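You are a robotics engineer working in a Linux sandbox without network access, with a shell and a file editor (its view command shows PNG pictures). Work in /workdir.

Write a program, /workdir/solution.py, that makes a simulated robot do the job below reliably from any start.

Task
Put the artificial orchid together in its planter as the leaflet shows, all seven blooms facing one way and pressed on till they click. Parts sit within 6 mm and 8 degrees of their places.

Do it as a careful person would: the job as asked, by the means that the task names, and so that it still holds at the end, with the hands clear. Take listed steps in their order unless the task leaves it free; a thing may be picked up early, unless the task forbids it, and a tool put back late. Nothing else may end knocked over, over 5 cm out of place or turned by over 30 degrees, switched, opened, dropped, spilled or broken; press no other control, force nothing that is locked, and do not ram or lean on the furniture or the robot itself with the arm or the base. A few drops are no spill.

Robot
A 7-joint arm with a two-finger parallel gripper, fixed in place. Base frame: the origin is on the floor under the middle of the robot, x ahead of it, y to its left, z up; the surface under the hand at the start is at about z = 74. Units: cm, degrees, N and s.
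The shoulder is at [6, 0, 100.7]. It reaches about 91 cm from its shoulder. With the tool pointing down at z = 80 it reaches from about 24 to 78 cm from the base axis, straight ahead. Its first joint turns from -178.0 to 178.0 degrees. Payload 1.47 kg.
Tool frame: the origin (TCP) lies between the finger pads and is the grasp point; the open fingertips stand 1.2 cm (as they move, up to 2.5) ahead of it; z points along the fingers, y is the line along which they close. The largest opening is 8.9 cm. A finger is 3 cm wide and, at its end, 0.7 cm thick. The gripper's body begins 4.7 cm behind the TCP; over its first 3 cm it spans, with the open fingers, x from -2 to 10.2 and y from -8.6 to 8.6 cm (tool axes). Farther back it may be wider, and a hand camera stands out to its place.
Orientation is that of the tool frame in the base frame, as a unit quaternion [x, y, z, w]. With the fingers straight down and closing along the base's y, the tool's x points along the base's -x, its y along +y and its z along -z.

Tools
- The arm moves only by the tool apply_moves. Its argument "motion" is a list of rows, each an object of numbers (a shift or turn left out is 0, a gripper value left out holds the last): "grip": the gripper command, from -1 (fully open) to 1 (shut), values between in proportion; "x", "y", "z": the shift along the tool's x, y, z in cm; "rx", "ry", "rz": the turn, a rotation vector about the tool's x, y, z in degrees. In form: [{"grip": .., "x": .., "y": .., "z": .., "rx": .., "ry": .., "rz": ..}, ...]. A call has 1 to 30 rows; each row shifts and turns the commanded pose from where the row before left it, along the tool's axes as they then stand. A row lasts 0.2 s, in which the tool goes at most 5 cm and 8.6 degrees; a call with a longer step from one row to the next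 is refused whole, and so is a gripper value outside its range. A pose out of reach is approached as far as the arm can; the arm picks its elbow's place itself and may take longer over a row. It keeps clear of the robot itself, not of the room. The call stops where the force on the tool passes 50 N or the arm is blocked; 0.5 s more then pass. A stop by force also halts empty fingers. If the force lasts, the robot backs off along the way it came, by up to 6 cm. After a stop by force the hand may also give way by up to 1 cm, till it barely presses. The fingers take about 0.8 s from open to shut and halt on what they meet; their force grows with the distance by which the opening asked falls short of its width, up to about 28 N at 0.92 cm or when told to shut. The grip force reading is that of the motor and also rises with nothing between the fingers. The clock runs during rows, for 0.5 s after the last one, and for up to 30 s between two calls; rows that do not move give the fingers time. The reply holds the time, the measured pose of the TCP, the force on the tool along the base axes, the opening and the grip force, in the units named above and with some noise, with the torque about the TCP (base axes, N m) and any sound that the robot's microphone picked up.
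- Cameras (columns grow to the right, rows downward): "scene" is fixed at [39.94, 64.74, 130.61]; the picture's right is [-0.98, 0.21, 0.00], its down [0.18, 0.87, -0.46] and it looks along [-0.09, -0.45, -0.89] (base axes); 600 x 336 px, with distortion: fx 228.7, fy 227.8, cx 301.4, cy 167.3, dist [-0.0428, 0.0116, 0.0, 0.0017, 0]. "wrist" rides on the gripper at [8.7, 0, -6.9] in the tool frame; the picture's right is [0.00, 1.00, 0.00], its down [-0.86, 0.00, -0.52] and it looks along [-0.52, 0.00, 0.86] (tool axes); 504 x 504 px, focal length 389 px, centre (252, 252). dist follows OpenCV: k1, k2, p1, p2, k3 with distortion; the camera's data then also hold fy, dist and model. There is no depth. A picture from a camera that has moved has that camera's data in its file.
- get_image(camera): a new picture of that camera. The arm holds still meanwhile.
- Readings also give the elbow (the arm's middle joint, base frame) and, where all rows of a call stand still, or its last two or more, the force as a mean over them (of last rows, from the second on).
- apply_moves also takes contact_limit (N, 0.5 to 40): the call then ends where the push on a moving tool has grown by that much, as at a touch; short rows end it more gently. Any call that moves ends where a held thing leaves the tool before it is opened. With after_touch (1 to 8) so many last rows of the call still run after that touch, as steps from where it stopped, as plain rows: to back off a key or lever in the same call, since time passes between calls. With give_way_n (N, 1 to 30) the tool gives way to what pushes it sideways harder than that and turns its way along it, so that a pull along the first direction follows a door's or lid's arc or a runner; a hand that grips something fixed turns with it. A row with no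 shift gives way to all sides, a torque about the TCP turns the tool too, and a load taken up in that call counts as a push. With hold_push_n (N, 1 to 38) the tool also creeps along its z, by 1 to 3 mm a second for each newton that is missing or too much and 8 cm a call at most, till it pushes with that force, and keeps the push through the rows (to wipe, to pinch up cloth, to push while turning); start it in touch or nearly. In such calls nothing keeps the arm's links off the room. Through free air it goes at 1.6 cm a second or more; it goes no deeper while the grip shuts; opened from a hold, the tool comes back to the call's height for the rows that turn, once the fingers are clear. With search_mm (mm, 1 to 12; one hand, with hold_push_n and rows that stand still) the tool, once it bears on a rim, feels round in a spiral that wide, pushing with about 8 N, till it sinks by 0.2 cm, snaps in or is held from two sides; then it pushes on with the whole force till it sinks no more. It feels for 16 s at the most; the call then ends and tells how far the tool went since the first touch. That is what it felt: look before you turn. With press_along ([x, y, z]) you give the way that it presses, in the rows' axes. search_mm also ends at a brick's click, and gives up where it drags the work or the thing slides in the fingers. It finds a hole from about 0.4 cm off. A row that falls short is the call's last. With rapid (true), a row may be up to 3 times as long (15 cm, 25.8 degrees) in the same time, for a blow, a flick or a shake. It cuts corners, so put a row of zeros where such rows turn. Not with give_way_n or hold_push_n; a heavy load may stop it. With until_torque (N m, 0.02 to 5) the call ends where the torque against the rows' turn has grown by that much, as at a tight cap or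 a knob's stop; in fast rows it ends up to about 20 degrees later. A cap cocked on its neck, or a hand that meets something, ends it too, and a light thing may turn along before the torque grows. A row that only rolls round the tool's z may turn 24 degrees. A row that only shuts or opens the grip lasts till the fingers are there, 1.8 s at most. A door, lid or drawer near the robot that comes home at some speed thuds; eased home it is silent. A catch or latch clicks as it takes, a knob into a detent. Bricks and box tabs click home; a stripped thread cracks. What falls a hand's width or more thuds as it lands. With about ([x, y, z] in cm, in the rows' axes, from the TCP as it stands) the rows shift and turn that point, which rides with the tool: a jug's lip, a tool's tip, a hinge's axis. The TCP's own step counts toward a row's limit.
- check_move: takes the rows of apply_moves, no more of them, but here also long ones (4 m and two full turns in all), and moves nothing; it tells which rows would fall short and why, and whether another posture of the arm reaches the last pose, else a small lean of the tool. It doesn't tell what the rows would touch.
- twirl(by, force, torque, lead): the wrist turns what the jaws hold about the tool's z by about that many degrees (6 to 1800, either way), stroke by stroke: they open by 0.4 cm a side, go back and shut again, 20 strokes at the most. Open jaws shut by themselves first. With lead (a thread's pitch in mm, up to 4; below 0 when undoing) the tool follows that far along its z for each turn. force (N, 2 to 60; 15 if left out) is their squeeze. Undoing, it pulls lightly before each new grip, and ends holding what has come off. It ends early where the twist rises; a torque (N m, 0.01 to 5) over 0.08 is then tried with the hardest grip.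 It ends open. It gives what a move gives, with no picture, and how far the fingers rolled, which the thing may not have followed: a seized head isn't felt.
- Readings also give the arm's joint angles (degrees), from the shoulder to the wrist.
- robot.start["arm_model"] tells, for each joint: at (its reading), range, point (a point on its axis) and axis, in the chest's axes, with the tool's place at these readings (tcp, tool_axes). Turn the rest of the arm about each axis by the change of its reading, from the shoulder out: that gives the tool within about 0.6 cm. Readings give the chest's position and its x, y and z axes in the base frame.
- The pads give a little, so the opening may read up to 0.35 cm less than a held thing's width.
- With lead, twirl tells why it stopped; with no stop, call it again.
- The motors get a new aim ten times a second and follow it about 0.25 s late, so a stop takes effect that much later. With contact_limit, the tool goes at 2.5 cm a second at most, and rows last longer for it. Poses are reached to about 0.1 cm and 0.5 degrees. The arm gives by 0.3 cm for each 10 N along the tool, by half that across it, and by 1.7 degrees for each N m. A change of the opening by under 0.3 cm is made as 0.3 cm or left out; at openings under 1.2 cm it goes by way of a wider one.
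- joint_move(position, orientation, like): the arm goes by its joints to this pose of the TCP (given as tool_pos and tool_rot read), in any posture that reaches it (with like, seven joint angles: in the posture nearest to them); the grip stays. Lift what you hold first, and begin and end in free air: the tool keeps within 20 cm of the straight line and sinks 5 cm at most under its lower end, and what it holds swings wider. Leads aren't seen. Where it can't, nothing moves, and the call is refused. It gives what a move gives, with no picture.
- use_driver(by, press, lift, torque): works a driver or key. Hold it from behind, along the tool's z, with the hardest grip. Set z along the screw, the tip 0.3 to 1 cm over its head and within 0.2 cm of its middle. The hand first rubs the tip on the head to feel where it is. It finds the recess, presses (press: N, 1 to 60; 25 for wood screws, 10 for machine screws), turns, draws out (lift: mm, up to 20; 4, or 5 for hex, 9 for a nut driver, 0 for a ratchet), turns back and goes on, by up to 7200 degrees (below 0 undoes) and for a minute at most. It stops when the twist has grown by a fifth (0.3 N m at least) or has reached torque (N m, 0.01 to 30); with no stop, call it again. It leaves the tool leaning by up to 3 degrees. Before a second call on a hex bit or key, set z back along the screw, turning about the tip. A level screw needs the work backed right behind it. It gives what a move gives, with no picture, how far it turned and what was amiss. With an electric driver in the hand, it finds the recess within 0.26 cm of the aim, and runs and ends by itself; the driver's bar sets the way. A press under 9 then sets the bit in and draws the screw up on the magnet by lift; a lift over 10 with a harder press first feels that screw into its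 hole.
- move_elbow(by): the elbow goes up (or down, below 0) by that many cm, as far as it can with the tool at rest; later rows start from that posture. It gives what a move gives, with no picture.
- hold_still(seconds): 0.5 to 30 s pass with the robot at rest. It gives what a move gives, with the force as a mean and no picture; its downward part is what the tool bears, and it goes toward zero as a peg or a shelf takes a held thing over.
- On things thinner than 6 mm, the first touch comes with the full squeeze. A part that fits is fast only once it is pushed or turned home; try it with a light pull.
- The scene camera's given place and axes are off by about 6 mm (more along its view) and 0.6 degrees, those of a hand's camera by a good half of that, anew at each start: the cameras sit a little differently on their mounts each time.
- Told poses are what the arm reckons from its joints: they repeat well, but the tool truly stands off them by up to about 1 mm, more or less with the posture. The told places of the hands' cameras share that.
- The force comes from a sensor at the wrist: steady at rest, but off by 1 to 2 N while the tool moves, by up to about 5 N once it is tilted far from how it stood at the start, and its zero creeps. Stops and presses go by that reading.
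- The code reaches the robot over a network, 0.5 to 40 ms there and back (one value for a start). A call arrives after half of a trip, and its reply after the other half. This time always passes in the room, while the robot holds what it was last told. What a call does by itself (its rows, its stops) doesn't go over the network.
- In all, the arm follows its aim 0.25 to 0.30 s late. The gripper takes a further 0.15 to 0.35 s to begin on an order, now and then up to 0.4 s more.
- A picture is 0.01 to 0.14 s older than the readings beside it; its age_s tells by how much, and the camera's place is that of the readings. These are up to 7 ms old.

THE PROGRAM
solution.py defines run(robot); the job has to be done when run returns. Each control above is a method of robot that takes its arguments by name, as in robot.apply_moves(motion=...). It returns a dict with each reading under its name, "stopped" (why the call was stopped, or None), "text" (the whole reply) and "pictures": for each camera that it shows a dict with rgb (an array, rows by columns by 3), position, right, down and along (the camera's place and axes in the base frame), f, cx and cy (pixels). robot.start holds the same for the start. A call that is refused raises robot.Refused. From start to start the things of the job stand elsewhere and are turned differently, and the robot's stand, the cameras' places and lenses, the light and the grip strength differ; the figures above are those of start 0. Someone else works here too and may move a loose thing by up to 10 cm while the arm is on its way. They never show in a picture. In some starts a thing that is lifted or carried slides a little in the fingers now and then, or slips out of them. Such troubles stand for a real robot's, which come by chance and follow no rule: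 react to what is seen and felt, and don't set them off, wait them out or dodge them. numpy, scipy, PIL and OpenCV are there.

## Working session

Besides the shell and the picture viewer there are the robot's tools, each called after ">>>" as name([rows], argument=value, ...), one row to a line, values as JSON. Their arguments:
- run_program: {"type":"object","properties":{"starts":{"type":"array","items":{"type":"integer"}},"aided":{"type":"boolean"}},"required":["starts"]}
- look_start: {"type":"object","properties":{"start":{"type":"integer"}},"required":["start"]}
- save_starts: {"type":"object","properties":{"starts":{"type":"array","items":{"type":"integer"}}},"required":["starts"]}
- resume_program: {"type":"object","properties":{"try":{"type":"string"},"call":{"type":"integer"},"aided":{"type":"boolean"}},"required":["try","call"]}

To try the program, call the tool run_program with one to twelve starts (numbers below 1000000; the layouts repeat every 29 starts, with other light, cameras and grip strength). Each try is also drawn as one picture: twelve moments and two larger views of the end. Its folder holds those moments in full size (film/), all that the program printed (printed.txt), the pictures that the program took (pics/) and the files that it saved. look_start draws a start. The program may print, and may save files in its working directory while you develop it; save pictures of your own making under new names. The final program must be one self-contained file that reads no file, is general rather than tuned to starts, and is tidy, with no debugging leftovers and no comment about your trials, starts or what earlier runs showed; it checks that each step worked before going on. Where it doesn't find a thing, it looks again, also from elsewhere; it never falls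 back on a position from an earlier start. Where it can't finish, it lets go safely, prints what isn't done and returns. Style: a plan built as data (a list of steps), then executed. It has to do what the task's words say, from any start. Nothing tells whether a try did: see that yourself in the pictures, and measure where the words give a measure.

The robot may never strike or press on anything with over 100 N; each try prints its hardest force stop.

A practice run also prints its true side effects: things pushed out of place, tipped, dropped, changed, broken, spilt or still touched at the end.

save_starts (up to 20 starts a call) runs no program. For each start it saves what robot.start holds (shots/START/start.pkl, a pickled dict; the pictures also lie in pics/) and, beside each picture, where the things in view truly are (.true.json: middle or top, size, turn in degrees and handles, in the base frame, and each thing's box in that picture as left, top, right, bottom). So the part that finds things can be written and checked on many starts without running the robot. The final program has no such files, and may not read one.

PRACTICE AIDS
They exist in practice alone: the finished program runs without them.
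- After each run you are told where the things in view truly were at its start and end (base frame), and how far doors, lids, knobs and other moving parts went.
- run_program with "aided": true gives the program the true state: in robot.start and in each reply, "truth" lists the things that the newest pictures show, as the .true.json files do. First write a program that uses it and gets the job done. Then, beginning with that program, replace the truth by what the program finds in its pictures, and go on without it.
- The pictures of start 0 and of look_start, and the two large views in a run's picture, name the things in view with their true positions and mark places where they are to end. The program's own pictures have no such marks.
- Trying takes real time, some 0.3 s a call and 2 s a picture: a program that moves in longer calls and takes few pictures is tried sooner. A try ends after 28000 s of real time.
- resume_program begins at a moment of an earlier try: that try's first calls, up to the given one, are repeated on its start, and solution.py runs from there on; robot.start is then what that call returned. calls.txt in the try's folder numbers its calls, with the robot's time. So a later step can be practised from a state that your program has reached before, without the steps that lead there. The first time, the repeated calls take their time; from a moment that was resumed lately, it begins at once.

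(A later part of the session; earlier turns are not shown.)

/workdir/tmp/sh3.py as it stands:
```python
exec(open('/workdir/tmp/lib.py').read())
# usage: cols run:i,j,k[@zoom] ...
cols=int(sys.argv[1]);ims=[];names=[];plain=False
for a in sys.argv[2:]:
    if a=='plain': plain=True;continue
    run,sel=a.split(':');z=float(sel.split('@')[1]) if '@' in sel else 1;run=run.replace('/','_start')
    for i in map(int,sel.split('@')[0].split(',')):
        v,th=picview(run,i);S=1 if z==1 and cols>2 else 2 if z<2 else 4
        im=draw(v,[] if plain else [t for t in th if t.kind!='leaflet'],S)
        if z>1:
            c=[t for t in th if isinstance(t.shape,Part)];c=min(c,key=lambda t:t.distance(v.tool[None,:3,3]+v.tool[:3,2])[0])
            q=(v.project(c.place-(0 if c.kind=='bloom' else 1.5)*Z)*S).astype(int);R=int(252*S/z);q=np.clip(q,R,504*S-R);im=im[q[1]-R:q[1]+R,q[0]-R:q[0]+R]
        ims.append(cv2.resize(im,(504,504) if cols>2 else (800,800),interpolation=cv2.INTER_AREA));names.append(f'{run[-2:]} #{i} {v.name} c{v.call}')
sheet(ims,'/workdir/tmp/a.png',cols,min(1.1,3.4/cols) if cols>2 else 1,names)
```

```bash
cd /workdir && awk '$1>=120 && $1<=137' runs/034_start57/log.txt | cut -c1-170;  awk '$1>=330 && $1<=349' runs/034_start57/log.txt | cut -c1-170; awk '$1>=555 && $1<=562' runs/034_start57/log.txt | cut -c1-170;awk '$1>=608 && $1<=612' runs/034_start57/log.txt | cut -c1-190; python tmp/sh3.py 4 034/57:46,48,49,50 034/33:18,19 034/36:9,10
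```

```text
 128.0    #19 track moss True (1.0, 192) [ 0.24  0.14 -0.24] [ 1.2  0.4 -0.1] err [0.  0.1 0. ]
 128.0  fit_parts long leaf moss 2
 128.0    examine long leaf[39.8,72.0,75.1]
 135.8     go [7] -> False 
 135.8     go [7] -> False 
 135.8     go [9] -> False 
 135.8     go [7] -> False 
 135.8     go [9] -> False 
 135.8      #20 track long leaf True (0.95, 375) [0.   0.07 0.03] [-1.   0.5 -0.1] err [-0.   0.2  0.2]
 135.8    plan long leaf[25.5,60.4,77.0] [2] -> <long leaf[25.5,60.4,77.0] edges0 lean 13/15 seat:moss[-6.6,0.0,0.0]180 cost 59> (3s)
 135.8   choose long leaf [2] -> <long leaf[25.5,60.4,77.0] edges0 lean 13/15 seat:moss[-6.6,0.0,0.0]180 cost 59> (4s)
 135.8   pick <long leaf[25.5,60.4,77.0] edges0 lean 13/15 seat:moss[-6.6,0.0,0.0]180 cost 59>
 330.6     #46 track_hold short leaf True ((0.53, 183), (0.58, 186), 31) [ 0.11 -0.11  0.03] [ 1.5  0.8 -1.1] err [ 0.6  0.5 -0. ]
 330.6     #46 track leaf rack True (1.0, 12) [ 0.13  0.28 -0.04] [-0.   0.  -0.2] err [-0.  0.  0.]
 334.0     #47 track_hold short leaf True ((0.56, 186), (0.57, 189), 31) [ 0.  0. -0.] [0. 0. 0.] err [ 0.6  0.5 -0. ]
 334.0     #47 track leaf rack True (1.0, 13) [-0.    0.   -0.01] [-0.   0.  -0.1] err [-0.  0. -0.]
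 337.5     #48 track_hold short leaf True ((0.56, 186), (0.58, 188), 31) [-0.  0.  0.] [0. 0. 0.] err [ 0.6  0.5 -0. ]
 337.5     #48 track leaf rack True (1.0, 26) [0.   0.03 0.  ] [ 0.  -0.   0.1] err [ 0.   0.1 -0. ]
 342.1      move 2 left [-0.08 -0.06 -0.01] F [ 0.9 -2.1 -0.9] w 1.03 
 343.1      #49 track_hold short leaf True ((0.63, 162), (0.64, 177), 31) [-0. -0.  0.] [ 0. -0.  0.] err [ 0.5  0.5 -0. ]
 343.1    push_home seat:leaf rack[-11.1,-2.0,0.0]180 2.27 -> True 
 343.1    release seat:leaf rack[-11.1,-2.0,0.0]180
 343.1       SEATED short leaf faces leaf rack [-0.1  -0.01 -0.08 -0.25  0.02 -0.08]
 348.3      #50 track short leaf False (0.0, 249) [0. 0. 0.] [0. 0. 0.] err [ 7.  -1.   0.8]
 348.3     TROUBLE the short leaf does not sit in its place
 348.3  survey
 555.9      move 2 left [ 0.   -0.05 -0.09] F [ 0.4  0.  -0.1] w 4.14 STOP
 556.9      #78 track_hold short leaf True ((0.8, 152), (0.83, 160), 3) [-0. -0. -0.] [ 0.  0. -0.] err [-0.1  0.2  0.1]
 556.9    push_home seat:moss[0.0,-1.4,0.0]-90 2.27 -> True 
 556.9    release seat:moss[0.0,-1.4,0.0]-90
 556.9       SEATED short leaf edges moss [ 0.03  0.05 -0.01  0.02 -0.08 -0.01]
 561.0      #79 track short leaf True (0.99, 161) [0.01 0.03 0.01] [ 0.1  0.8 -0.1] err [-0.2  0.1  0.2]
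 561.0  make_room
 561.0  fit_parts short spike moss 1
 561.0    plan short spike[71.5,22.8,77.0] [1] -> <short spike[71.5,22.8,77.0] stem0 lean 59/60 seat:moss[3.0,0.0,0.0]0 cost 130> (3s)
 561.0   choose short spike [1] -> <short spike[71.5,22.8,77.0] stem0 lean 59/60 seat:moss[3.0,0.0,0.0]0 cost 130> (3s)
 561.0   pick <short spike[71.5,22.8,77.0] stem0 lean 59/60 seat:moss[3.0,0.0,0.0]0 cost 130>
 611.0      #86 track short spike True (0.97, 248) [0.   0.06 0.03] [0.4 1.2 0.4] err [-0.1  0.1  0.2]
 611.0  fit_parts bloom short spike 3
 611.0    plan bloom[50.0,19.1,77.1] [1] -> None 
 611.0    plan bloom[53.2,13.1,77.1] [1] -> None 
 611.0    plan bloom[56.5,7.1,77.1] [1] -> None 
 611.0    plan bloom[54.3,25.3,77.1] [1] -> None 
 611.0    plan bloom[57.6,19.4,77.1] [1] -> None 
 611.0    plan bloom[60.8,13.4,77.1] [1] -> None 
 611.0    plan bloom[64.1,7.4,77.1] [1] -> None 
 611.0     plan bloom[50.0,19.1,77.1] [4] -> <bloom[50.0,19.1,77.1] cap0 lean 2/0 seat:bloom rack[-6.8,-3.0,1.9]90 cost 32> 
 611.0     plan bloom[50.0,19.1,77.1] [3] -> <bloom[50.0,19.1,77.1] cap0 lean 2/0 seat:bloom rack[-6.8,-3.0,1.9]180 cost 33> 
 611.0     plan bloom[50.0,19.1,77.1] [2] -> <bloom[50.0,19.1,77.1] cap0 lean 2/0 seat:bloom rack[-6.8,-3.0,1.9]-0 cost 34> 
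 611.0     plan bloom[50.0,19.1,77.1] [1] -> <bloom[50.0,19.1,77.1] cap0 lean 2/0 seat:bloom rack[-6.8,-3.0,1.9]-90 cost 46> 
 611.0     plan bloom[50.0,19.1,77.1] [0] -> None 
 611.0    plan_over_rack bloom[50.0,19.1,77.1] [1] -> None (2s)
 611.0     plan bloom[53.2,13.1,77.1] [4] -> <bloom[53.2,13.1,77.1] cap0 lean 3/0 seat:bloom rack[0.0,-3.0,1.9]90 cost 23> 
 611.0     plan bloom[53.2,13.1,77.1] [3] -> <bloom[53.2,13.1,77.1] cap0 lean 3/0 seat:bloom rack[0.0,-3.0,1.9]180 cost 23> 
 611.0     plan bloom[53.2,13.1,77.1] [2] -> <bloom[53.2,13.1,77.1] cap0 lean 3/0 seat:bloom rack[0.0,-3.0,1.9]-0 cost 24> 
 611.0     plan bloom[53.2,13.1,77.1] [1] -> <bloom[53.2,13.1,77.1] cap0 lean 3/0 seat:bloom rack[0.0,-3.0,1.9]-90 cost 27> 
 611.0     plan bloom[53.2,13.1,77.1] [0] -> None 
 611.0    plan_over_rack bloom[53.2,13.1,77.1] [1] -> None (2s)
 611.0     plan bloom[56.5,7.1,77.1] [4] -> <bloom[56.5,7.1,77.1] cap0 lean 3/0 seat:bloom rack[6.8,-3.0,1.9]90 cost 23> 
 611.0     plan bloom[56.5,7.1,77.1] [3] -> <bloom[56.5,7.1,77.1] cap0 lean 3/0 seat:bloom rack[6.8,-3.0,1.9]-0 cost 23> 
 611.0     plan bloom[56.5,7.1,77.1] [2] -> <bloom[56.5,7.1,77.1] cap0 lean 3/0 seat:bloom rack[6.8,-3.0,1.9]180 cost 23> 
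 611.0     plan bloom[56.5,7.1,77.1] [1] -> <bloom[56.5,7.1,77.1] cap0 lean 3/0 seat:bloom rack[6.8,-3.0,1.9]-90 cost 26> 
 611.0     plan bloom[56.5,7.1,77.1] [0] -> None 
 611.0    plan_over_rack bloom[56.5,7.1,77.1] [1] -> None (2s)
 611.0     plan bloom[54.3,25.3,77.1] [4] -> <bloom[54.3,25.3,77.1] cap0 lean 2/0 seat:bloom rack[-10.2,3.8,1.9]90 cost 46> 
 611.0     plan bloom[54.3,25.3,77.1] [3] -> <bloom[54.3,25.3,77.1] cap0 lean 2/0 seat:bloom rack[-10.2,3.8,1.9]180 cost 46> 
 611.0     plan bloom[54.3,25.3,77.1] [2] -> <bloom[54.3,25.3,77.1] cap0 lean 2/0 seat:bloom rack[-10.2,3.8,1.9]-0 cost 47> 
 611.0     plan bloom[54.3,25.3,77.1] [1] -> <bloom[54.3,25.3,77.1] cap0 lean 2/0 seat:bloom rack[-10.2,3.8,1.9]-90 cost 48> 
 611.0     plan bloom[54.3,25.3,77.1] [0] -> None 
 611.0    plan_over_rack bloom[54.3,25.3,77.1] [1] -> None (3s)
 611.0     plan bloom[57.6,19.4,77.1] [4] -> <bloom[57.6,19.4,77.1] cap0 lean 3/0 seat:bloom rack[-3.4,3.8,1.9]90 cost 29> 
 611.0     plan bloom[57.6,19.4,77.1] [3] -> <bloom[57.6,19.4,77.1] cap0 lean 3/0 seat:bloom rack[-3.4,3.8,1.9]180 cost 30> 
 611.0     plan bloom[57.6,19.4,77.1] [2] -> <bloom[57.6,19.4,77.1] cap0 lean 3/0 seat:bloom rack[-3.4,3.8,1.9]-0 cost 30> 
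 611.0     plan bloom[57.6,19.4,77.1] [1] -> <bloom[57.6,19.4,77.1] cap0 lean 3/0 seat:bloom rack[-3.4,3.8,1.9]-90 cost 44> 
 611.0     plan bloom[57.6,19.4,77.1] [0] -> None 
 611.0    plan_over_rack bloom[57.6,19.4,77.1] [1] -> None (2s)
 611.0     plan bloom[60.8,13.4,77.1] [4] -> <bloom[60.8,13.4,77.1] cap0 lean 3/0 seat:bloom rack[3.4,3.8,1.9]90 cost 27> 
 611.0     plan bloom[60.8,13.4,77.1] [3] -> <bloom[60.8,13.4,77.1] cap0 lean 3/0 seat:bloom rack[3.4,3.8,1.9]-0 cost 28> 
 611.0     plan bloom[60.8,13.4,77.1] [2] -> <bloom[60.8,13.4,77.1] cap0 lean 3/0 seat:bloom rack[3.4,3.8,1.9]180 cost 28> 
 611.0     plan bloom[60.8,13.4,77.1] [1] -> <bloom[60.8,13.4,77.1] cap0 lean 3/0 seat:bloom rack[3.4,3.8,1.9]-90 cost 38> 
 611.0     plan bloom[60.8,13.4,77.1] [0] -> None 
 611.0    plan_over_rack bloom[60.8,13.4,77.1] [1] -> None (2s)
 611.0     plan bloom[64.1,7.4,77.1] [4] -> <bloom[64.1,7.4,77.1] cap0 lean 3/0 seat:bloom rack[10.2,3.8,1.9]90 cost 34> 
 611.0     plan bloom[64.1,7.4,77.1] [3] -> <bloom[64.1,7.4,77.1] cap0 lean 3/0 seat:bloom rack[10.2,3.8,1.9]-0 cost 37> 
 611.0     plan bloom[64.1,7.4,77.1] [2] -> <bloom[64.1,7.4,77.1] cap0 lean 3/0 seat:bloom rack[10.2,3.8,1.9]180 cost 40> 
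 611.0     plan bloom[64.1,7.4,77.1] [1] -> <bloom[64.1,7.4,77.1] cap0 lean 3/0 seat:bloom rack[10.2,3.8,1.9]-90 cost 46> 
 611.0     plan bloom[64.1,7.4,77.1] [0] -> None 
 611.0    plan_over_rack bloom[64.1,7.4,77.1] [1] -> None (2s)
 611.0     plan bloom[50.0,19.1,77.1] [16] -> <bloom[50.0,19.1,77.1] cap0 lean 2/65 seat:room[25.9,42.7,76.6]82 cost 68> 
 611.0    plan_over_table bloom[50.0,19.1,77.1] [1] -> <bloom[50.0,19.1,77.1] cap0 lean 2/65 seat:room[25.9,42.7,76.6]82 cost 318> 
 611.0   choose bloom [1] -> <bloom[50.0,19.1,77.1] cap0 lean 2/65 seat:room[25.9,42.7,76.6]82 cost 318> (18s)
 611.0   pick <bloom[50.0,19.1,77.1] cap0 lean 2/65 seat:room[25.9,42.7,76.6]82 cost 318>
```

View /workdir/tmp/a.png

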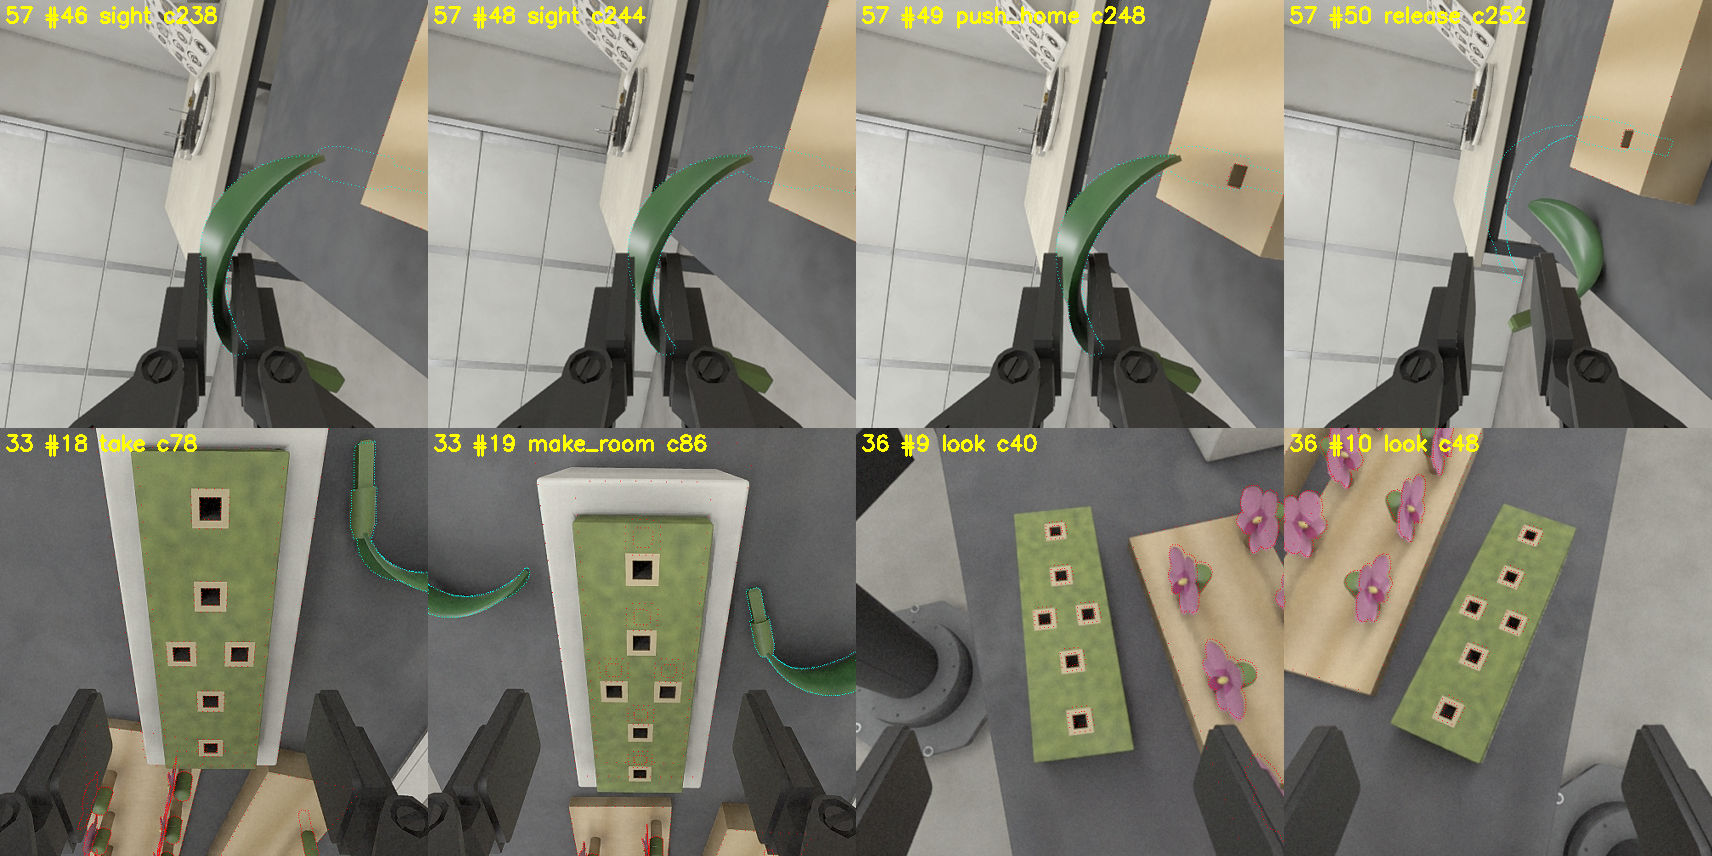

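```bash
cd /workdir && wc -l prog/*.py src/log.py && cat prog/a_geometry.py prog/b_arm.py prog/c_shapes.py
```

```text
   131 prog/a_geometry.py
   140 prog/b_arm.py
   262 prog/c_shapes.py
   142 prog/d1_planning.py
   195 prog/d2_grasps.py
   462 prog/e_vision.py
    65 prog/f_control.py
   241 prog/g_bench.py
   359 prog/h_job.py
   126 src/log.py
  2123 total
"""Puts the artificial orchid together in its planter. Lengths are in cm, angles in degrees, forces in N."""
import contextlib
import functools
import heapq
import itertools
import math

import cv2
import numpy as np
from scipy import ndimage
from scipy.interpolate import CubicSpline
from scipy.spatial import ConvexHull, Delaunay, cKDTree
from scipy.spatial.transform import Rotation

X, Y, Z = np.eye(3)
TABLE = 74.0


class Trouble(Exception):
    """A step did not work out."""


# ---------------------------------------------------------------- geometry
def sin(degrees):
    return np.sin(np.radians(degrees))


def cos(degrees):
    return np.cos(np.radians(degrees))


def length(v):
    return np.linalg.norm(v, axis=-1)


def unit(v):
    v = np.asarray(v, float)
    return v / (length(v)[..., None] + 1e-12)


def dots(a, b):
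    return np.einsum('...i,...i->...', a, b)


def angle(a, b):
    return np.degrees(np.arccos(np.clip(dots(unit(a), unit(b)), -1, 1)))


def pose(R, p):
    T = np.eye(4)
    T[:3, :3], T[:3, 3] = R, p
    return T


def shift(*p):
    return pose(np.eye(3), p[0] if len(p) == 1 else p)


def turn(axis, degrees):
    return pose(Rotation.from_rotvec(unit(axis) * degrees, degrees=True).as_matrix(), 0)


def upright(x, y, z, yaw):
    return shift(x, y, z) @ turn(Z, yaw)


def frame(z, y, p):
    """The pose at p whose z axis is z and whose y axis is nearest to y."""
    z = unit(z)
    y = unit(y - np.dot(y, z) * z)
    return pose(np.column_stack([np.cross(y, z), y, z]), p)


def inverse(T):
    return pose(T[:3, :3].T, -T[:3, :3].T @ T[:3, 3])


def rigid(T):
    """The pose, cleared of rounding errors."""
    return pose(Rotation.from_matrix(T[:3, :3]).as_matrix(), T[:3, 3])


def nudge(v):
    """The pose given by a shift and a rotation vector."""
    return pose(Rotation.from_rotvec(v[3:6], degrees=True).as_matrix(), v[:3])


def offset(A, B):
    """Shift and rotation vector from pose A to pose B, in A's axes."""
    D = inverse(A) @ B
    return np.r_[D[:3, 3], Rotation.from_matrix(D[:3, :3]).as_rotvec(degrees=True)]


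def apart(A, B):
    """Distance and angle between two poses."""
    v = offset(A, B)
    return length(v[:3]), length(v[3:])


def between(A, B, count):
    """Poses in equal steps from A, which is left out, to B."""
    v = offset(A, B)
    return [A @ nudge(v * (i + 1) / count) for i in range(count)]


def apply(T, points):
    """Points carried by one pose or by each of an array of poses."""
    return points @ np.swapaxes(T[..., :3, :3], -1, -2) + (T[:3, 3] if T.ndim == 2 else T[..., None, :3, 3])


def yaw_of(T):
    return math.degrees(math.atan2(T[1, 0], T[0, 0]))


def grid(*axes):
    return np.array(list(itertools.product(*axes)), float)


def thin_out(points, cell):
    return points[np.unique(np.floor(points / cell), axis=0, return_index=True)[1]]


def spread_out(points, count):
    """So many of the points, as far from each other as can be."""
    chosen, gap = [], length(points - points.mean(0))
    for _ in range(min(count, len(points))):
        chosen.append(points[gap.argmax()])
        gap = np.minimum(gap if len(chosen) > 1 else np.inf, length(points - chosen[-1]))
    return np.array(chosen)


# ---------------------------------------------------------------- the arm and the hand
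SHOULDER = np.array([6.0, 0.0, 100.7])
LINKS = [(0, 0, 0), (0, -90, 0), (0, 90, 29.3), (5.25, 90, 0), (7.75, 90, 34.25), (0, 90, 0), (7.6, -90, 24.7)]
LIMITS = np.array([[-175, 175], [-116, 118], [-175, 175], [-3, 181], [-175, 175], [-95, 178], [-175, 175.0]])
ARM_BALLS = np.array([  # link, centre in its frame, radius
    (1, 0, 0, 7, 5.5), (1, 0, -8, 8, 4.5), (1, 0, -15, 7, 5), (1, 0, -15, 0, 5), (2, 0, 0, -8, 5), (2, 3, 0, -2, 5.8),
    (3, 0, 0, 0, 5.8), (3, 0, 0, 7, 5), (3, 7, -6, 7, 4.5), (3, 7.75, -12, 3, 5), (4, 0, 0, -17, 4.4),
    (4, 0, 0, -11, 4.4), (4, 0, 5, -6, 4.2), (4, 0, 5, 0, 4.5), (4, 0, 0, -5, 4.2), (5, 0, 0, 0, 4.5),
    (6, 0, 0, -26.5, 4.4), (6, 0, 0, -22, 4.4), (6, 0, 0, -18, 4.2)])
BASE_BALLS = np.array([(6, 0, z, 6) for z in (78, 85, 92, 100)], float)
OPEN = 8.8


def link_frames(q):
    """Frames (n, 7, 4, 4) of the seven links for joint angles (n, 7); the last is the tool's."""
    q = np.radians(np.atleast_2d(q))
    q[:, 3] = np.pi - q[:, 3]
    T = np.tile(shift(SHOULDER), (len(q), 1, 1))
    frames = []
    for i, (a, alpha, d) in enumerate(LINKS):
        ca, sa, c, s = cos(alpha), sin(alpha), np.cos(q[:, i]), np.sin(q[:, i])
        A = np.zeros_like(T)
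        A[:, 0, 0], A[:, 0, 1], A[:, 0, 3] = c, -s, a
        A[:, 1, 0], A[:, 1, 1], A[:, 1, 2], A[:, 1, 3] = s * ca, c * ca, -sa, -sa * d
        A[:, 2, 0], A[:, 2, 1], A[:, 2, 2], A[:, 2, 3] = s * sa, c * sa, ca, ca * d
        A[:, 3, 3] = 1
        T = T @ A
        frames.append(T)
    return np.stack(frames, 1)


def tool_at(q):
    return link_frames(q)[0, 6]


def jacobian(frames):
    """How the tool shifts (m) and turns (rad) with each joint (rad)."""
    axes = frames[:, :, :3, 2] * np.array([1, 1, 1, -1, 1, 1, 1])[:, None]
    arms = (frames[:, 6:, :3, 3] - frames[:, :, :3, 3]) / 100
    return np.concatenate([np.cross(axes, arms), axes], 2).transpose(0, 2, 1)


def follow(q, way, step=2.0):
    """Postures (steps, n, 7) that the arm passes from each of q as the tool shifts along the vector way."""
    count = max(1, math.ceil(length(way) / step))
    passed = [np.atleast_2d(q)]
    start = link_frames(q)[:, 6]
    for i in range(1, count + 1):
        q = passed[-1]
        for _ in range(2):
            frames = link_frames(q)
            J, T = jacobian(frames), frames[:, 6]
            twist = np.cross(T[:, :3, :3], start[:, :3, :3], axis=1).sum(2) / 2
            miss = np.c_[(start[:, :3, 3] + way * i / count - T[:, :3, 3]) / 100, twist]
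            Jt = J.transpose(0, 2, 1)
            q = q + np.degrees(Jt @ np.linalg.solve(J @ Jt + 1e-5 * np.eye(6), miss[..., None]))[..., 0]
        passed.append(q)
    return np.array(passed)


def postures(T, step=6.0):
    """All joint angles within the limits that put the tool at T, with the last joint on a grid."""
    q7 = np.radians(np.arange(-171, 171.1, step))
    x6 = np.outer(np.cos(q7), T[:3, 0]) - np.outer(np.sin(q7), T[:3, 1])
    z6 = np.cross(x6, T[:3, 2])
    reach = T[:3, 3] - 24.7 * T[:3, 2] - 7.6 * x6 - SHOULDER
    upper, fore = math.hypot(29.3, 5.25), math.hypot(34.25, 7.75)
    cos_elbow = (upper ** 2 + fore ** 2 - length(reach) ** 2) / (2 * upper * fore)
    q4 = np.arccos(np.clip(cos_elbow, -1, 1)) - math.atan2(5.25, 29.3) - math.atan2(7.75, 34.25)
    # In the arm's plane (out, up) the wrist lies towards w, and the forearm's axis points along f.
    f = np.stack([np.sin(q4), -np.cos(q4)], 1)
    w = unit(np.array([5.25, 29.3]) + 34.25 * f + 7.75 * np.stack([np.cos(q4), np.sin(q4)], 1))
    f_along, f_across = dots(f, w), f[:, 0] * w[:, 1] - f[:, 1] * w[:, 0]
    u = unit(reach)
    side = z6 - dots(z6, u)[:, None] * u
    # The plane swivels about u till the forearm's axis is square to the sixth joint's.
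    cos_swivel = -f_along * dots(z6, u) / (f_across * length(side) + 1e-12)
    ok = (np.abs(cos_elbow) < 1) & (np.abs(cos_swivel) <= 1)
    q7, x6, z6, q4, w, u, side, cos_swivel, f_along, f_across = (
        a[ok] for a in (q7, x6, z6, q4, w, u, unit(side), cos_swivel, f_along, f_across))
    found = []
    for sign in (1, -1):
        v = cos_swivel[:, None] * side + sign * np.sqrt(1 - cos_swivel ** 2)[:, None] * np.cross(u, side)
        x3, z3 = w[:, :1] * u + w[:, 1:] * v, w[:, 1:] * u - w[:, :1] * v
        z5 = f_along[:, None] * u + f_across[:, None] * v
        x4 = np.cos(q4)[:, None] * x3 + np.sin(q4)[:, None] * z3
        x5 = np.cross(z5, z6)
        q5 = np.arctan2(dots(np.cross(x4, x5), z5), dots(x4, x5))
        q6 = np.arctan2(dots(np.cross(x5, x6), z6), dots(x5, x6))
        for flip in (1, -1):
            q1 = np.arctan2(flip * z3[:, 1], flip * z3[:, 0])
            q2 = flip * np.arccos(np.clip(z3[:, 2], -1, 1))
            x2 = np.stack([np.cos(q1) * np.cos(q2), np.sin(q1) * np.cos(q2), -np.sin(q2)], 1)
            q3 = np.arctan2(dots(np.cross(x2, x3), z3), dots(x2, x3))
            found.append(np.degrees(np.stack([q1, q2, q3, np.pi - q4, q5, q6, q7], 1)))
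    q = np.concatenate(found)
    return q[limit_room(q) > 0]


def stretch(tools):
    """The least distance from shoulder to wrist for each of the tool poses."""
    way = tools[:, :3, 3] - 24.7 * tools[:, :3, 2] - SHOULDER
    return np.hypot(dots(way, tools[:, :3, 2]), length(np.cross(way, tools[:, :3, 2])) - 7.6)


def limit_room(q):
    return np.minimum(q - LIMITS[:, 0], LIMITS[:, 1] - q).min(-1)


def awkwardness(q):
    """A cost for postures that are twisted, have a low elbow, or are near a joint's limit or a singularity."""
    frames = link_frames(q)
    ease = np.linalg.svd(jacobian(frames) * np.array([1, 1, 1, .3, .3, .3])[:, None], compute_uv=False)[:, -1]
    twist = np.maximum(0, np.abs(np.atleast_2d(q)[:, [2, 4]]) - (50, 80)).sum(1)
    return (4 * np.maximum(0, 124 - frames[:, 3, 2, 3]) + 4 * np.maximum(0, 20 - limit_room(q))
            + 3000 * np.maximum(0, 0.05 - ease) + twist)


def fingertip(width):
    """How far the fingertips stand ahead of the TCP."""
    return math.sqrt(5.5 ** 2 - (width / 2 - 0.9) ** 2) - 2.99


@functools.lru_cache(None)
def hand_balls(width, fine=False):
    """Balls (x, y, z, radius) that fill the hand, in the tool frame."""
    if fine:
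        finger = [grid(np.linspace(-1.15, 1.15, 6), [0.35], np.linspace(-3.65, -0.35, 8), [0.35]),
                  grid(np.linspace(-1.35, 1.35, 7), [0.15, 0.55], [-0.15], [0.15]),
                  grid([-0.45, 0.45], [1.0], np.linspace(-3.7, -1.45, 4), [0.52])]
    else:
        finger = [grid([-0.8, 0.8], [0.5], [-0.7, -2.0, -3.2], [1.05])]
    finger += [grid([-0.65, 0.65], [0.95], [-4.6], [0.98]), [(0, 2.0, -5.8, 1.2), (0, 2.7, -7.4, 1.4), (0, 0.6, -6.2, 1)]]
    finger = np.concatenate(finger) + (0, width / 2, fingertip(width), 0)
    body = [grid([0], [-3, 0, 3], [-7], [2.6]), grid([0], [-1.8, 1.8], [-10.5], [3.7]),
            [(0, 0, -14, 4.4), (-4, 0, -9.6, 2.3), (-4, 0, -11, 2.3)],
            [(9.2, 0, -8.2, 2.3), (7, 0, -9.9, 1.4), (5, 0, -11.4, 1.4)]]
    return np.concatenate([finger, finger * (1, -1, 1, 1)] + body)


# ---------------------------------------------------------------- the things
class Block:
    """A thing made of boxes, each a pose and half sizes, with marks: edges where it shows light against dark."""

    def __init__(self, *boxes, marks=()):
        self.boxes = [(T, np.array(half, float)) for T, half in boxes]
        self.marks = np.concatenate(marks) if marks else None
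        self.pieces = [apply(T, grid([-1, 1], [-1, 1], [-1, 1]) * half) for T, half in self.boxes]
        self.middle, self.hull = self.pieces[0].mean(0), np.concatenate(self.pieces)

    def distance(self, points):
        least = np.full(len(points), np.inf)
        for T, half in self.boxes:
            out = np.abs((points - T[:3, 3]) @ T[:3, :3]) - half
            least = np.minimum(least, length(np.maximum(out, 0)) + np.minimum(out.max(1), 0))
        return least

    def crosses(self, eye, points):
        """Which of the lines from the eye to the points pass through the thing."""
        crossed = np.zeros(len(points), bool)
        for T, half in self.boxes:
            origin, way = (eye - T[:3, 3]) @ T[:3, :3], (points - eye) @ T[:3, :3] + 1e-9
            a, b = (-half - origin) / way, (half - origin) / way
            enter, leave = np.minimum(a, b).max(1), np.maximum(a, b).min(1)
            crossed |= (enter < leave) & (leave > 0) & (enter < 1 - 0.1 / length(way))
        return crossed

    def skin(self):
        return skin_of(self.pieces, 0.5)


class Part:
    """A thing made of convex pieces, each an array of corners, listed by colour."""

    def __init__(self, **coloured):
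        self.coloured = coloured
        self.pieces = sum(coloured.values(), [])
        self.skin = skin_of(self.pieces, 0.2)
        self.tree = cKDTree(self.skin)
        self.low, self.high = self.skin.min(0), self.skin.max(0)
        self.middle = self.skin.mean(0)
        self.hull = self.skin[ConvexHull(self.skin).vertices]
        self.spots = {colour: spread_out(skin_of(pieces, 0.4), 48 // len(coloured)) for colour, pieces in coloured.items()}

    def gaps(self):
        """The distance to the skin on a grid round the part."""
        axes = [np.arange(a - 6, b + 6.3, 0.3) for a, b in zip(self.low, self.high)]
        return self.tree.query(np.stack(np.meshgrid(*axes, indexing='ij'), -1), eps=0.2)[0]

    def distance(self, points):
        least = length(np.maximum(0, np.maximum(self.low - points, points - self.high)))
        near = least < 6
        least[near] = ndimage.map_coordinates(self.gaps, (points[near] - self.low + 6).T / 0.3, order=1)
        near = least < 0.6
        least[near] = self.tree.query(points[near])[0]
        return least


def skin_of(pieces, cell):
    """Points spread over the surfaces of convex pieces."""
    points = []
    for piece in pieces:
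        for corners in piece[ConvexHull(piece, qhull_options='QJ').simplices]:
            n = math.ceil(length(corners - np.roll(corners, 1, 0)).max() / cell * 1.3)
            a, b = np.triu_indices(n + 1)
            points.append(np.c_[a, b - a, n - b] / n @ corners)
    return thin_out(np.concatenate(points), cell)


def resting_up(shape, about):
    """The direction in a part's frame, near the given one, that points up when it lies on the table."""
    faces = ConvexHull(shape.hull - shape.middle).equations
    return -faces[np.argmax(faces[:, 3] - np.maximum(0, angle(-faces[:, :3], about) - 35)), :3]


def slab(half_x, half_y, height):
    """A box that hangs below its frame."""
    return shift(0, 0, -height / 2), (half_x, half_y, height / 2)


def border(half_x, half_y, T=np.eye(4), count=12, light_inside=True):
    """Marks round a rectangle: for each a point, a second along the edge and a third on the dark side."""
    out = 1 if light_inside else -1
    marks = []
    for side in (1, -1):
        for across, along, a, b in ((X, Y, half_x, half_y), (Y, X, half_y, half_x)):
            spots = np.linspace(-1, 1, max(4, round(count * b / max(a, b))) + 2)[1:-1]
            marks += [side * a * across + spot * b * along + 0.05 * np.array([0 * X, along, out * side * across])
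                      for spot in spots]
    return apply(T, np.array(marks))


def lathe(profile, at=(0, 0, 0), sides=16):
    """A round piece from its radii and heights."""
    around = np.arange(sides) * 360 / sides
    return np.concatenate([np.c_[r * cos(around), r * sin(around), np.full(sides, z)] for r, z in profile]) + at


def rod(a, b, radius):
    size = length(b - a)
    ends = [(0.7 * radius, -0.7 * radius), (radius, 0), (radius, size), (0.7 * radius, size + 0.7 * radius)]
    return apply(frame(b - a, Y, a), lathe(ends, sides=10))


PEG = 2.27
COLLAR = 0.67


def plug():
    """The square peg and the round collar of a leaf or spike. The frame's origin is the collar's foot."""
    return [grid([-0.4, 0.4], [-0.4, 0.4], [0, -PEG]), lathe([(COLLAR, 0), (COLLAR, 2.02), (0.5, 2.7)])]


def leaf(rib, widths, fold):
    """A leaf arching towards +x, from the control points of its midrib and its half widths."""
    def curve(u):
        k = np.arange(5)
        return np.array([1, 4, 6, 4, 1]) * u[:, None] ** k * (1 - u[:, None]) ** (4 - k) @ np.insert(rib, 1, 0, 1)
    u = np.linspace(0, 1, 15)
    normal = np.cross(unit(curve(u + 1e-4) - curve(u - 1e-4)), Y)
    half = CubicSpline([0, .1, .25, .45, .65, .8, .92, 1], widths)(u)
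    section = [(0, 0, 0.09), (0.5, 0.12, 0.1), (1, fold, 0.115)]
    part = Part(green=plug() + [
        np.array([curve(u)[j] + side * half[j] * out * Y + (half[j] * rise + face * thick) * normal[j]
                  for j in (i, i + 1) for out, rise, thick in section for face in (1, -1)])
        for i in range(len(u) - 1) for side in (1, -1)])
    part.rib, part.normals, part.halves, part.fold = curve(u), normal, half, fold
    return part


PIN_FOOT, PIN_TOP = 0.89, 1.78


def spike(stems, pins):
    """A flower spike arching towards +x. The first stem ends in the bud; pins stand on the given nodes."""
    stems = [np.insert(np.array(stem, float), 1, 0, 1) for stem in stems]
    nodes = np.insert(np.array(pins, float), 1, 0, 1)
    pieces = plug() + [rod(a, b, 0.28) for stem in stems for a, b in zip(stem, stem[1:])]
    pieces.append(lathe([(0.66 * cos(a), 0.68 * sin(a)) for a in range(-75, 76, 30)], stems[0][-1], 10))
    for node in nodes:
        pieces += [lathe([(0.3, 0.1), (0.4, 0.45), (0.445, PIN_FOOT)], node, 12),
                   lathe([(0.19, PIN_FOOT), (0.19, PIN_TOP - 0.15), (0.1, PIN_TOP)], node, 10)]
    part = Part(green=pieces)
    part.stem, part.seats = stems[0], nodes + PIN_FOOT * Z
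    return part


CAP = 0.7


def bloom():
    """A bloom facing +x. The frame's origin is the foot of its cap."""
    u = np.array([0, .15, .3, .45, .6, .75, .85, .93, 1])
    petals = []
    for lean, size, width, peak, blunt, depth, slope in [
            (0, 2.417, 0.838, 1.442, 0.755, 0.786, 0.109), (79.5, 2.426, 1.248, 1.351, 0.661, 0.841, 0.12),
            (143.2, 2.477, 0.725, 1.57, 0.742, 0.823, 0.094), (180, 1.3, 0.44, 1.2, 0.6, 0.95, 0.42)]:
        half = width * np.sin(np.pi * (0.985 * u + 0.005) ** peak) ** blunt
        flat = np.array([(depth + slope * r + face, side * h, r)
                         for r, h in zip(u * size, half) for side in (1, -1) for face in (0.025, -0.025)])
        petals += [apply(shift(1.2 * Z) @ turn(X, a), flat) for a in {lean % 360, -lean % 360}]
    return Part(green=[lathe([(CAP, 0), (CAP, 1.75), (0.65, 1.86), (0.44, 2.0)], sides=24)], pink=petals)


SOCKETS = {'long leaf': [upright(6.6, 0, 0, 0), upright(-6.6, 0, 0, 180)],
           'short leaf': [upright(0, 1.4, 0, 90), upright(0, -1.4, 0, -90)],
           'spike': [upright(3, 0, 0, 0), upright(-3, 0, 0, 180)]}
LEAF_HOLES = [upright(x, -1.95, 0, 90) for x in (-11.1, -3.7, 3.7, 11.1)]
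POSTS = [upright(x, y, 1.87, -90) for x, y in [(-6.8, -3), (0, -3), (6.8, -3), (-10.2, 3.8), (-3.4, 3.8), (3.4, 3.8),
                                               (10.2, 3.8)]]
RACKS = {'leaf rack': [(kind, T) for T in LEAF_HOLES for kind in ('long leaf', 'short leaf')],
         'spike rack': [('short spike', upright(10, -2.8, 0, 180)), ('tall spike', upright(-4, 2.8, 0, 0))],
         'bloom rack': [('bloom', T) for T in POSTS]}
HEIGHTS = {'planter': 7, 'moss': 4, 'leaf rack': 3, 'spike rack': 3, 'bloom rack': 1.2, 'leaflet': 0}
BOARD = turn(Y, 30) @ shift(0, 0, 15) @ turn(Y, 90)

SHAPES = {
    'long leaf': leaf([(0.231, 2.4), (1.048, 4.186), (4.674, 6.966), (10.505, 5.053), (12.467, 3.566)],
                      [0.704, 1.161, 1.83, 2.414, 2.367, 1.796, 1.01, 0.194], 0.347),
    'short leaf': leaf([(0.17, 2.4), (0.559, 4.18), (3.363, 7.141), (7.201, 5.014), (8.455, 3.617)],
                       [0.611, 0.962, 1.546, 2.036, 1.986, 1.49, 0.83, 0.204], 0.325),
    'short spike': spike([[(0, 2.5), (0, 9.65), (1, 11.63), (3, 12.64), (8.3, 12.65), (13.5, 10.94), (15.78, 9.5)]],
                         [(3, 12.64), (8.3, 12.65), (13.5, 10.94)]),
    'tall spike': spike([[(0, 2.5), (0, 16.65), (0.4, 18.87), (1.4, 20.27), (6.7, 20.47), (11.9, 18.16), (14.17, 16.41)],
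                         [(0, 15.5), (-2.04, 17.46), (-4, 18.16)]],
                        [(-4, 18.16), (1.4, 20.27), (6.7, 20.47), (11.9, 18.16)]),
    'bloom': bloom(),
    'moss': Block(slab(8.5, 2.8, 4), marks=[border(half, half, T, 4, half > 0.5) for half in (0.712, 0.386)
                                            for T in sum(SOCKETS.values(), [])]),
    'planter': Block(slab(10, 4.4, 7), marks=[border(10, 4.4, count=24), border(8.58, 2.88, np.eye(4), 24, False)]),
    'leaf rack': Block(slab(13.5, 4.5, 3), marks=[border(13.5, 4.5, count=24)]
                       + [border(0.445, 0.445, T, 4, False) for T in LEAF_HOLES]),
    'spike rack': Block(slab(12, 4.5, 3), marks=[border(12, 4.5, count=24)]),
    'bloom rack': Block(slab(13, 5.4, 1.2), marks=[border(13, 5.4, count=24)]),
    'leaflet': Block((BOARD @ shift(0, 0, 0.3), (15.2, 21.1, 0.3)), (shift(12, 0, 4), (7.5, 21.1, 4)),
                     marks=[border(15, 21, BOARD, 30)]),
    'room': Block((shift(0, 0, TABLE - 50), (200, 200, 50)), (shift(-10.2, 17.1, 120), (3, 3, 50)),
                  (shift(-10.2, 17.1, 150), (12, 12, 9))),
}


def finger_boxes(width):
    """The fingers as the hand's camera sees them."""
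    tip, half = fingertip(width), width / 2
    return Block(*[box for side in (1, -1) for box in (
        (shift(0, side * (half + 0.45), tip - 1.9), (1.62, 0.5, 2.02)),
        (shift(0, side * (half + 1.0), tip - 2.6), (1.2, 0.7, 1.7)),
        (shift(0, side * (half + 2.1), tip - 6), (1.8, 2.2, 2.4)))])


class Thing:
    def __init__(self, kind, T, shape=None):
        self.kind, self.shape, self.T = kind, shape or SHAPES[kind], T
        self.seat, self.score, self.examined, self.failures = None, 0, False, 0

    @property
    def sort(self):
        return self.kind.split()[-1]

    @property
    def base(self):
        return self.seat and self.seat.base

    @property
    def place(self):
        return self.T[:3, 3]

    def distance(self, points):
        return self.shape.distance(self.local(points))

    def local(self, points):
        return (points - self.T[:3, 3]) @ self.T[:3, :3]

    @property
    def middle(self):
        return apply(self.T, self.shape.middle)

    @property
    def nominal(self):
        """The pose that it would have if it stood quite true on its seat or on the table."""
        if isinstance(self.shape, Part):
            return self.seat.T if self.seat else self.T
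        z = self.base.nominal[2, 3] + self.seat.local[2, 3] if self.seat else TABLE + HEIGHTS[self.kind]
        return upright(*self.place[:2], z, yaw_of(self.T))

    @property
    def sits_true(self):
        distance, twist = apart(self.T, self.nominal)
        return distance < 0.6 and twist < 9


class Seat:
    """A place for a part on another thing."""

    def __init__(self, base, local):
        self.base, self.local = base, local

    @property
    def T(self):
        return self.base.T @ self.local
```

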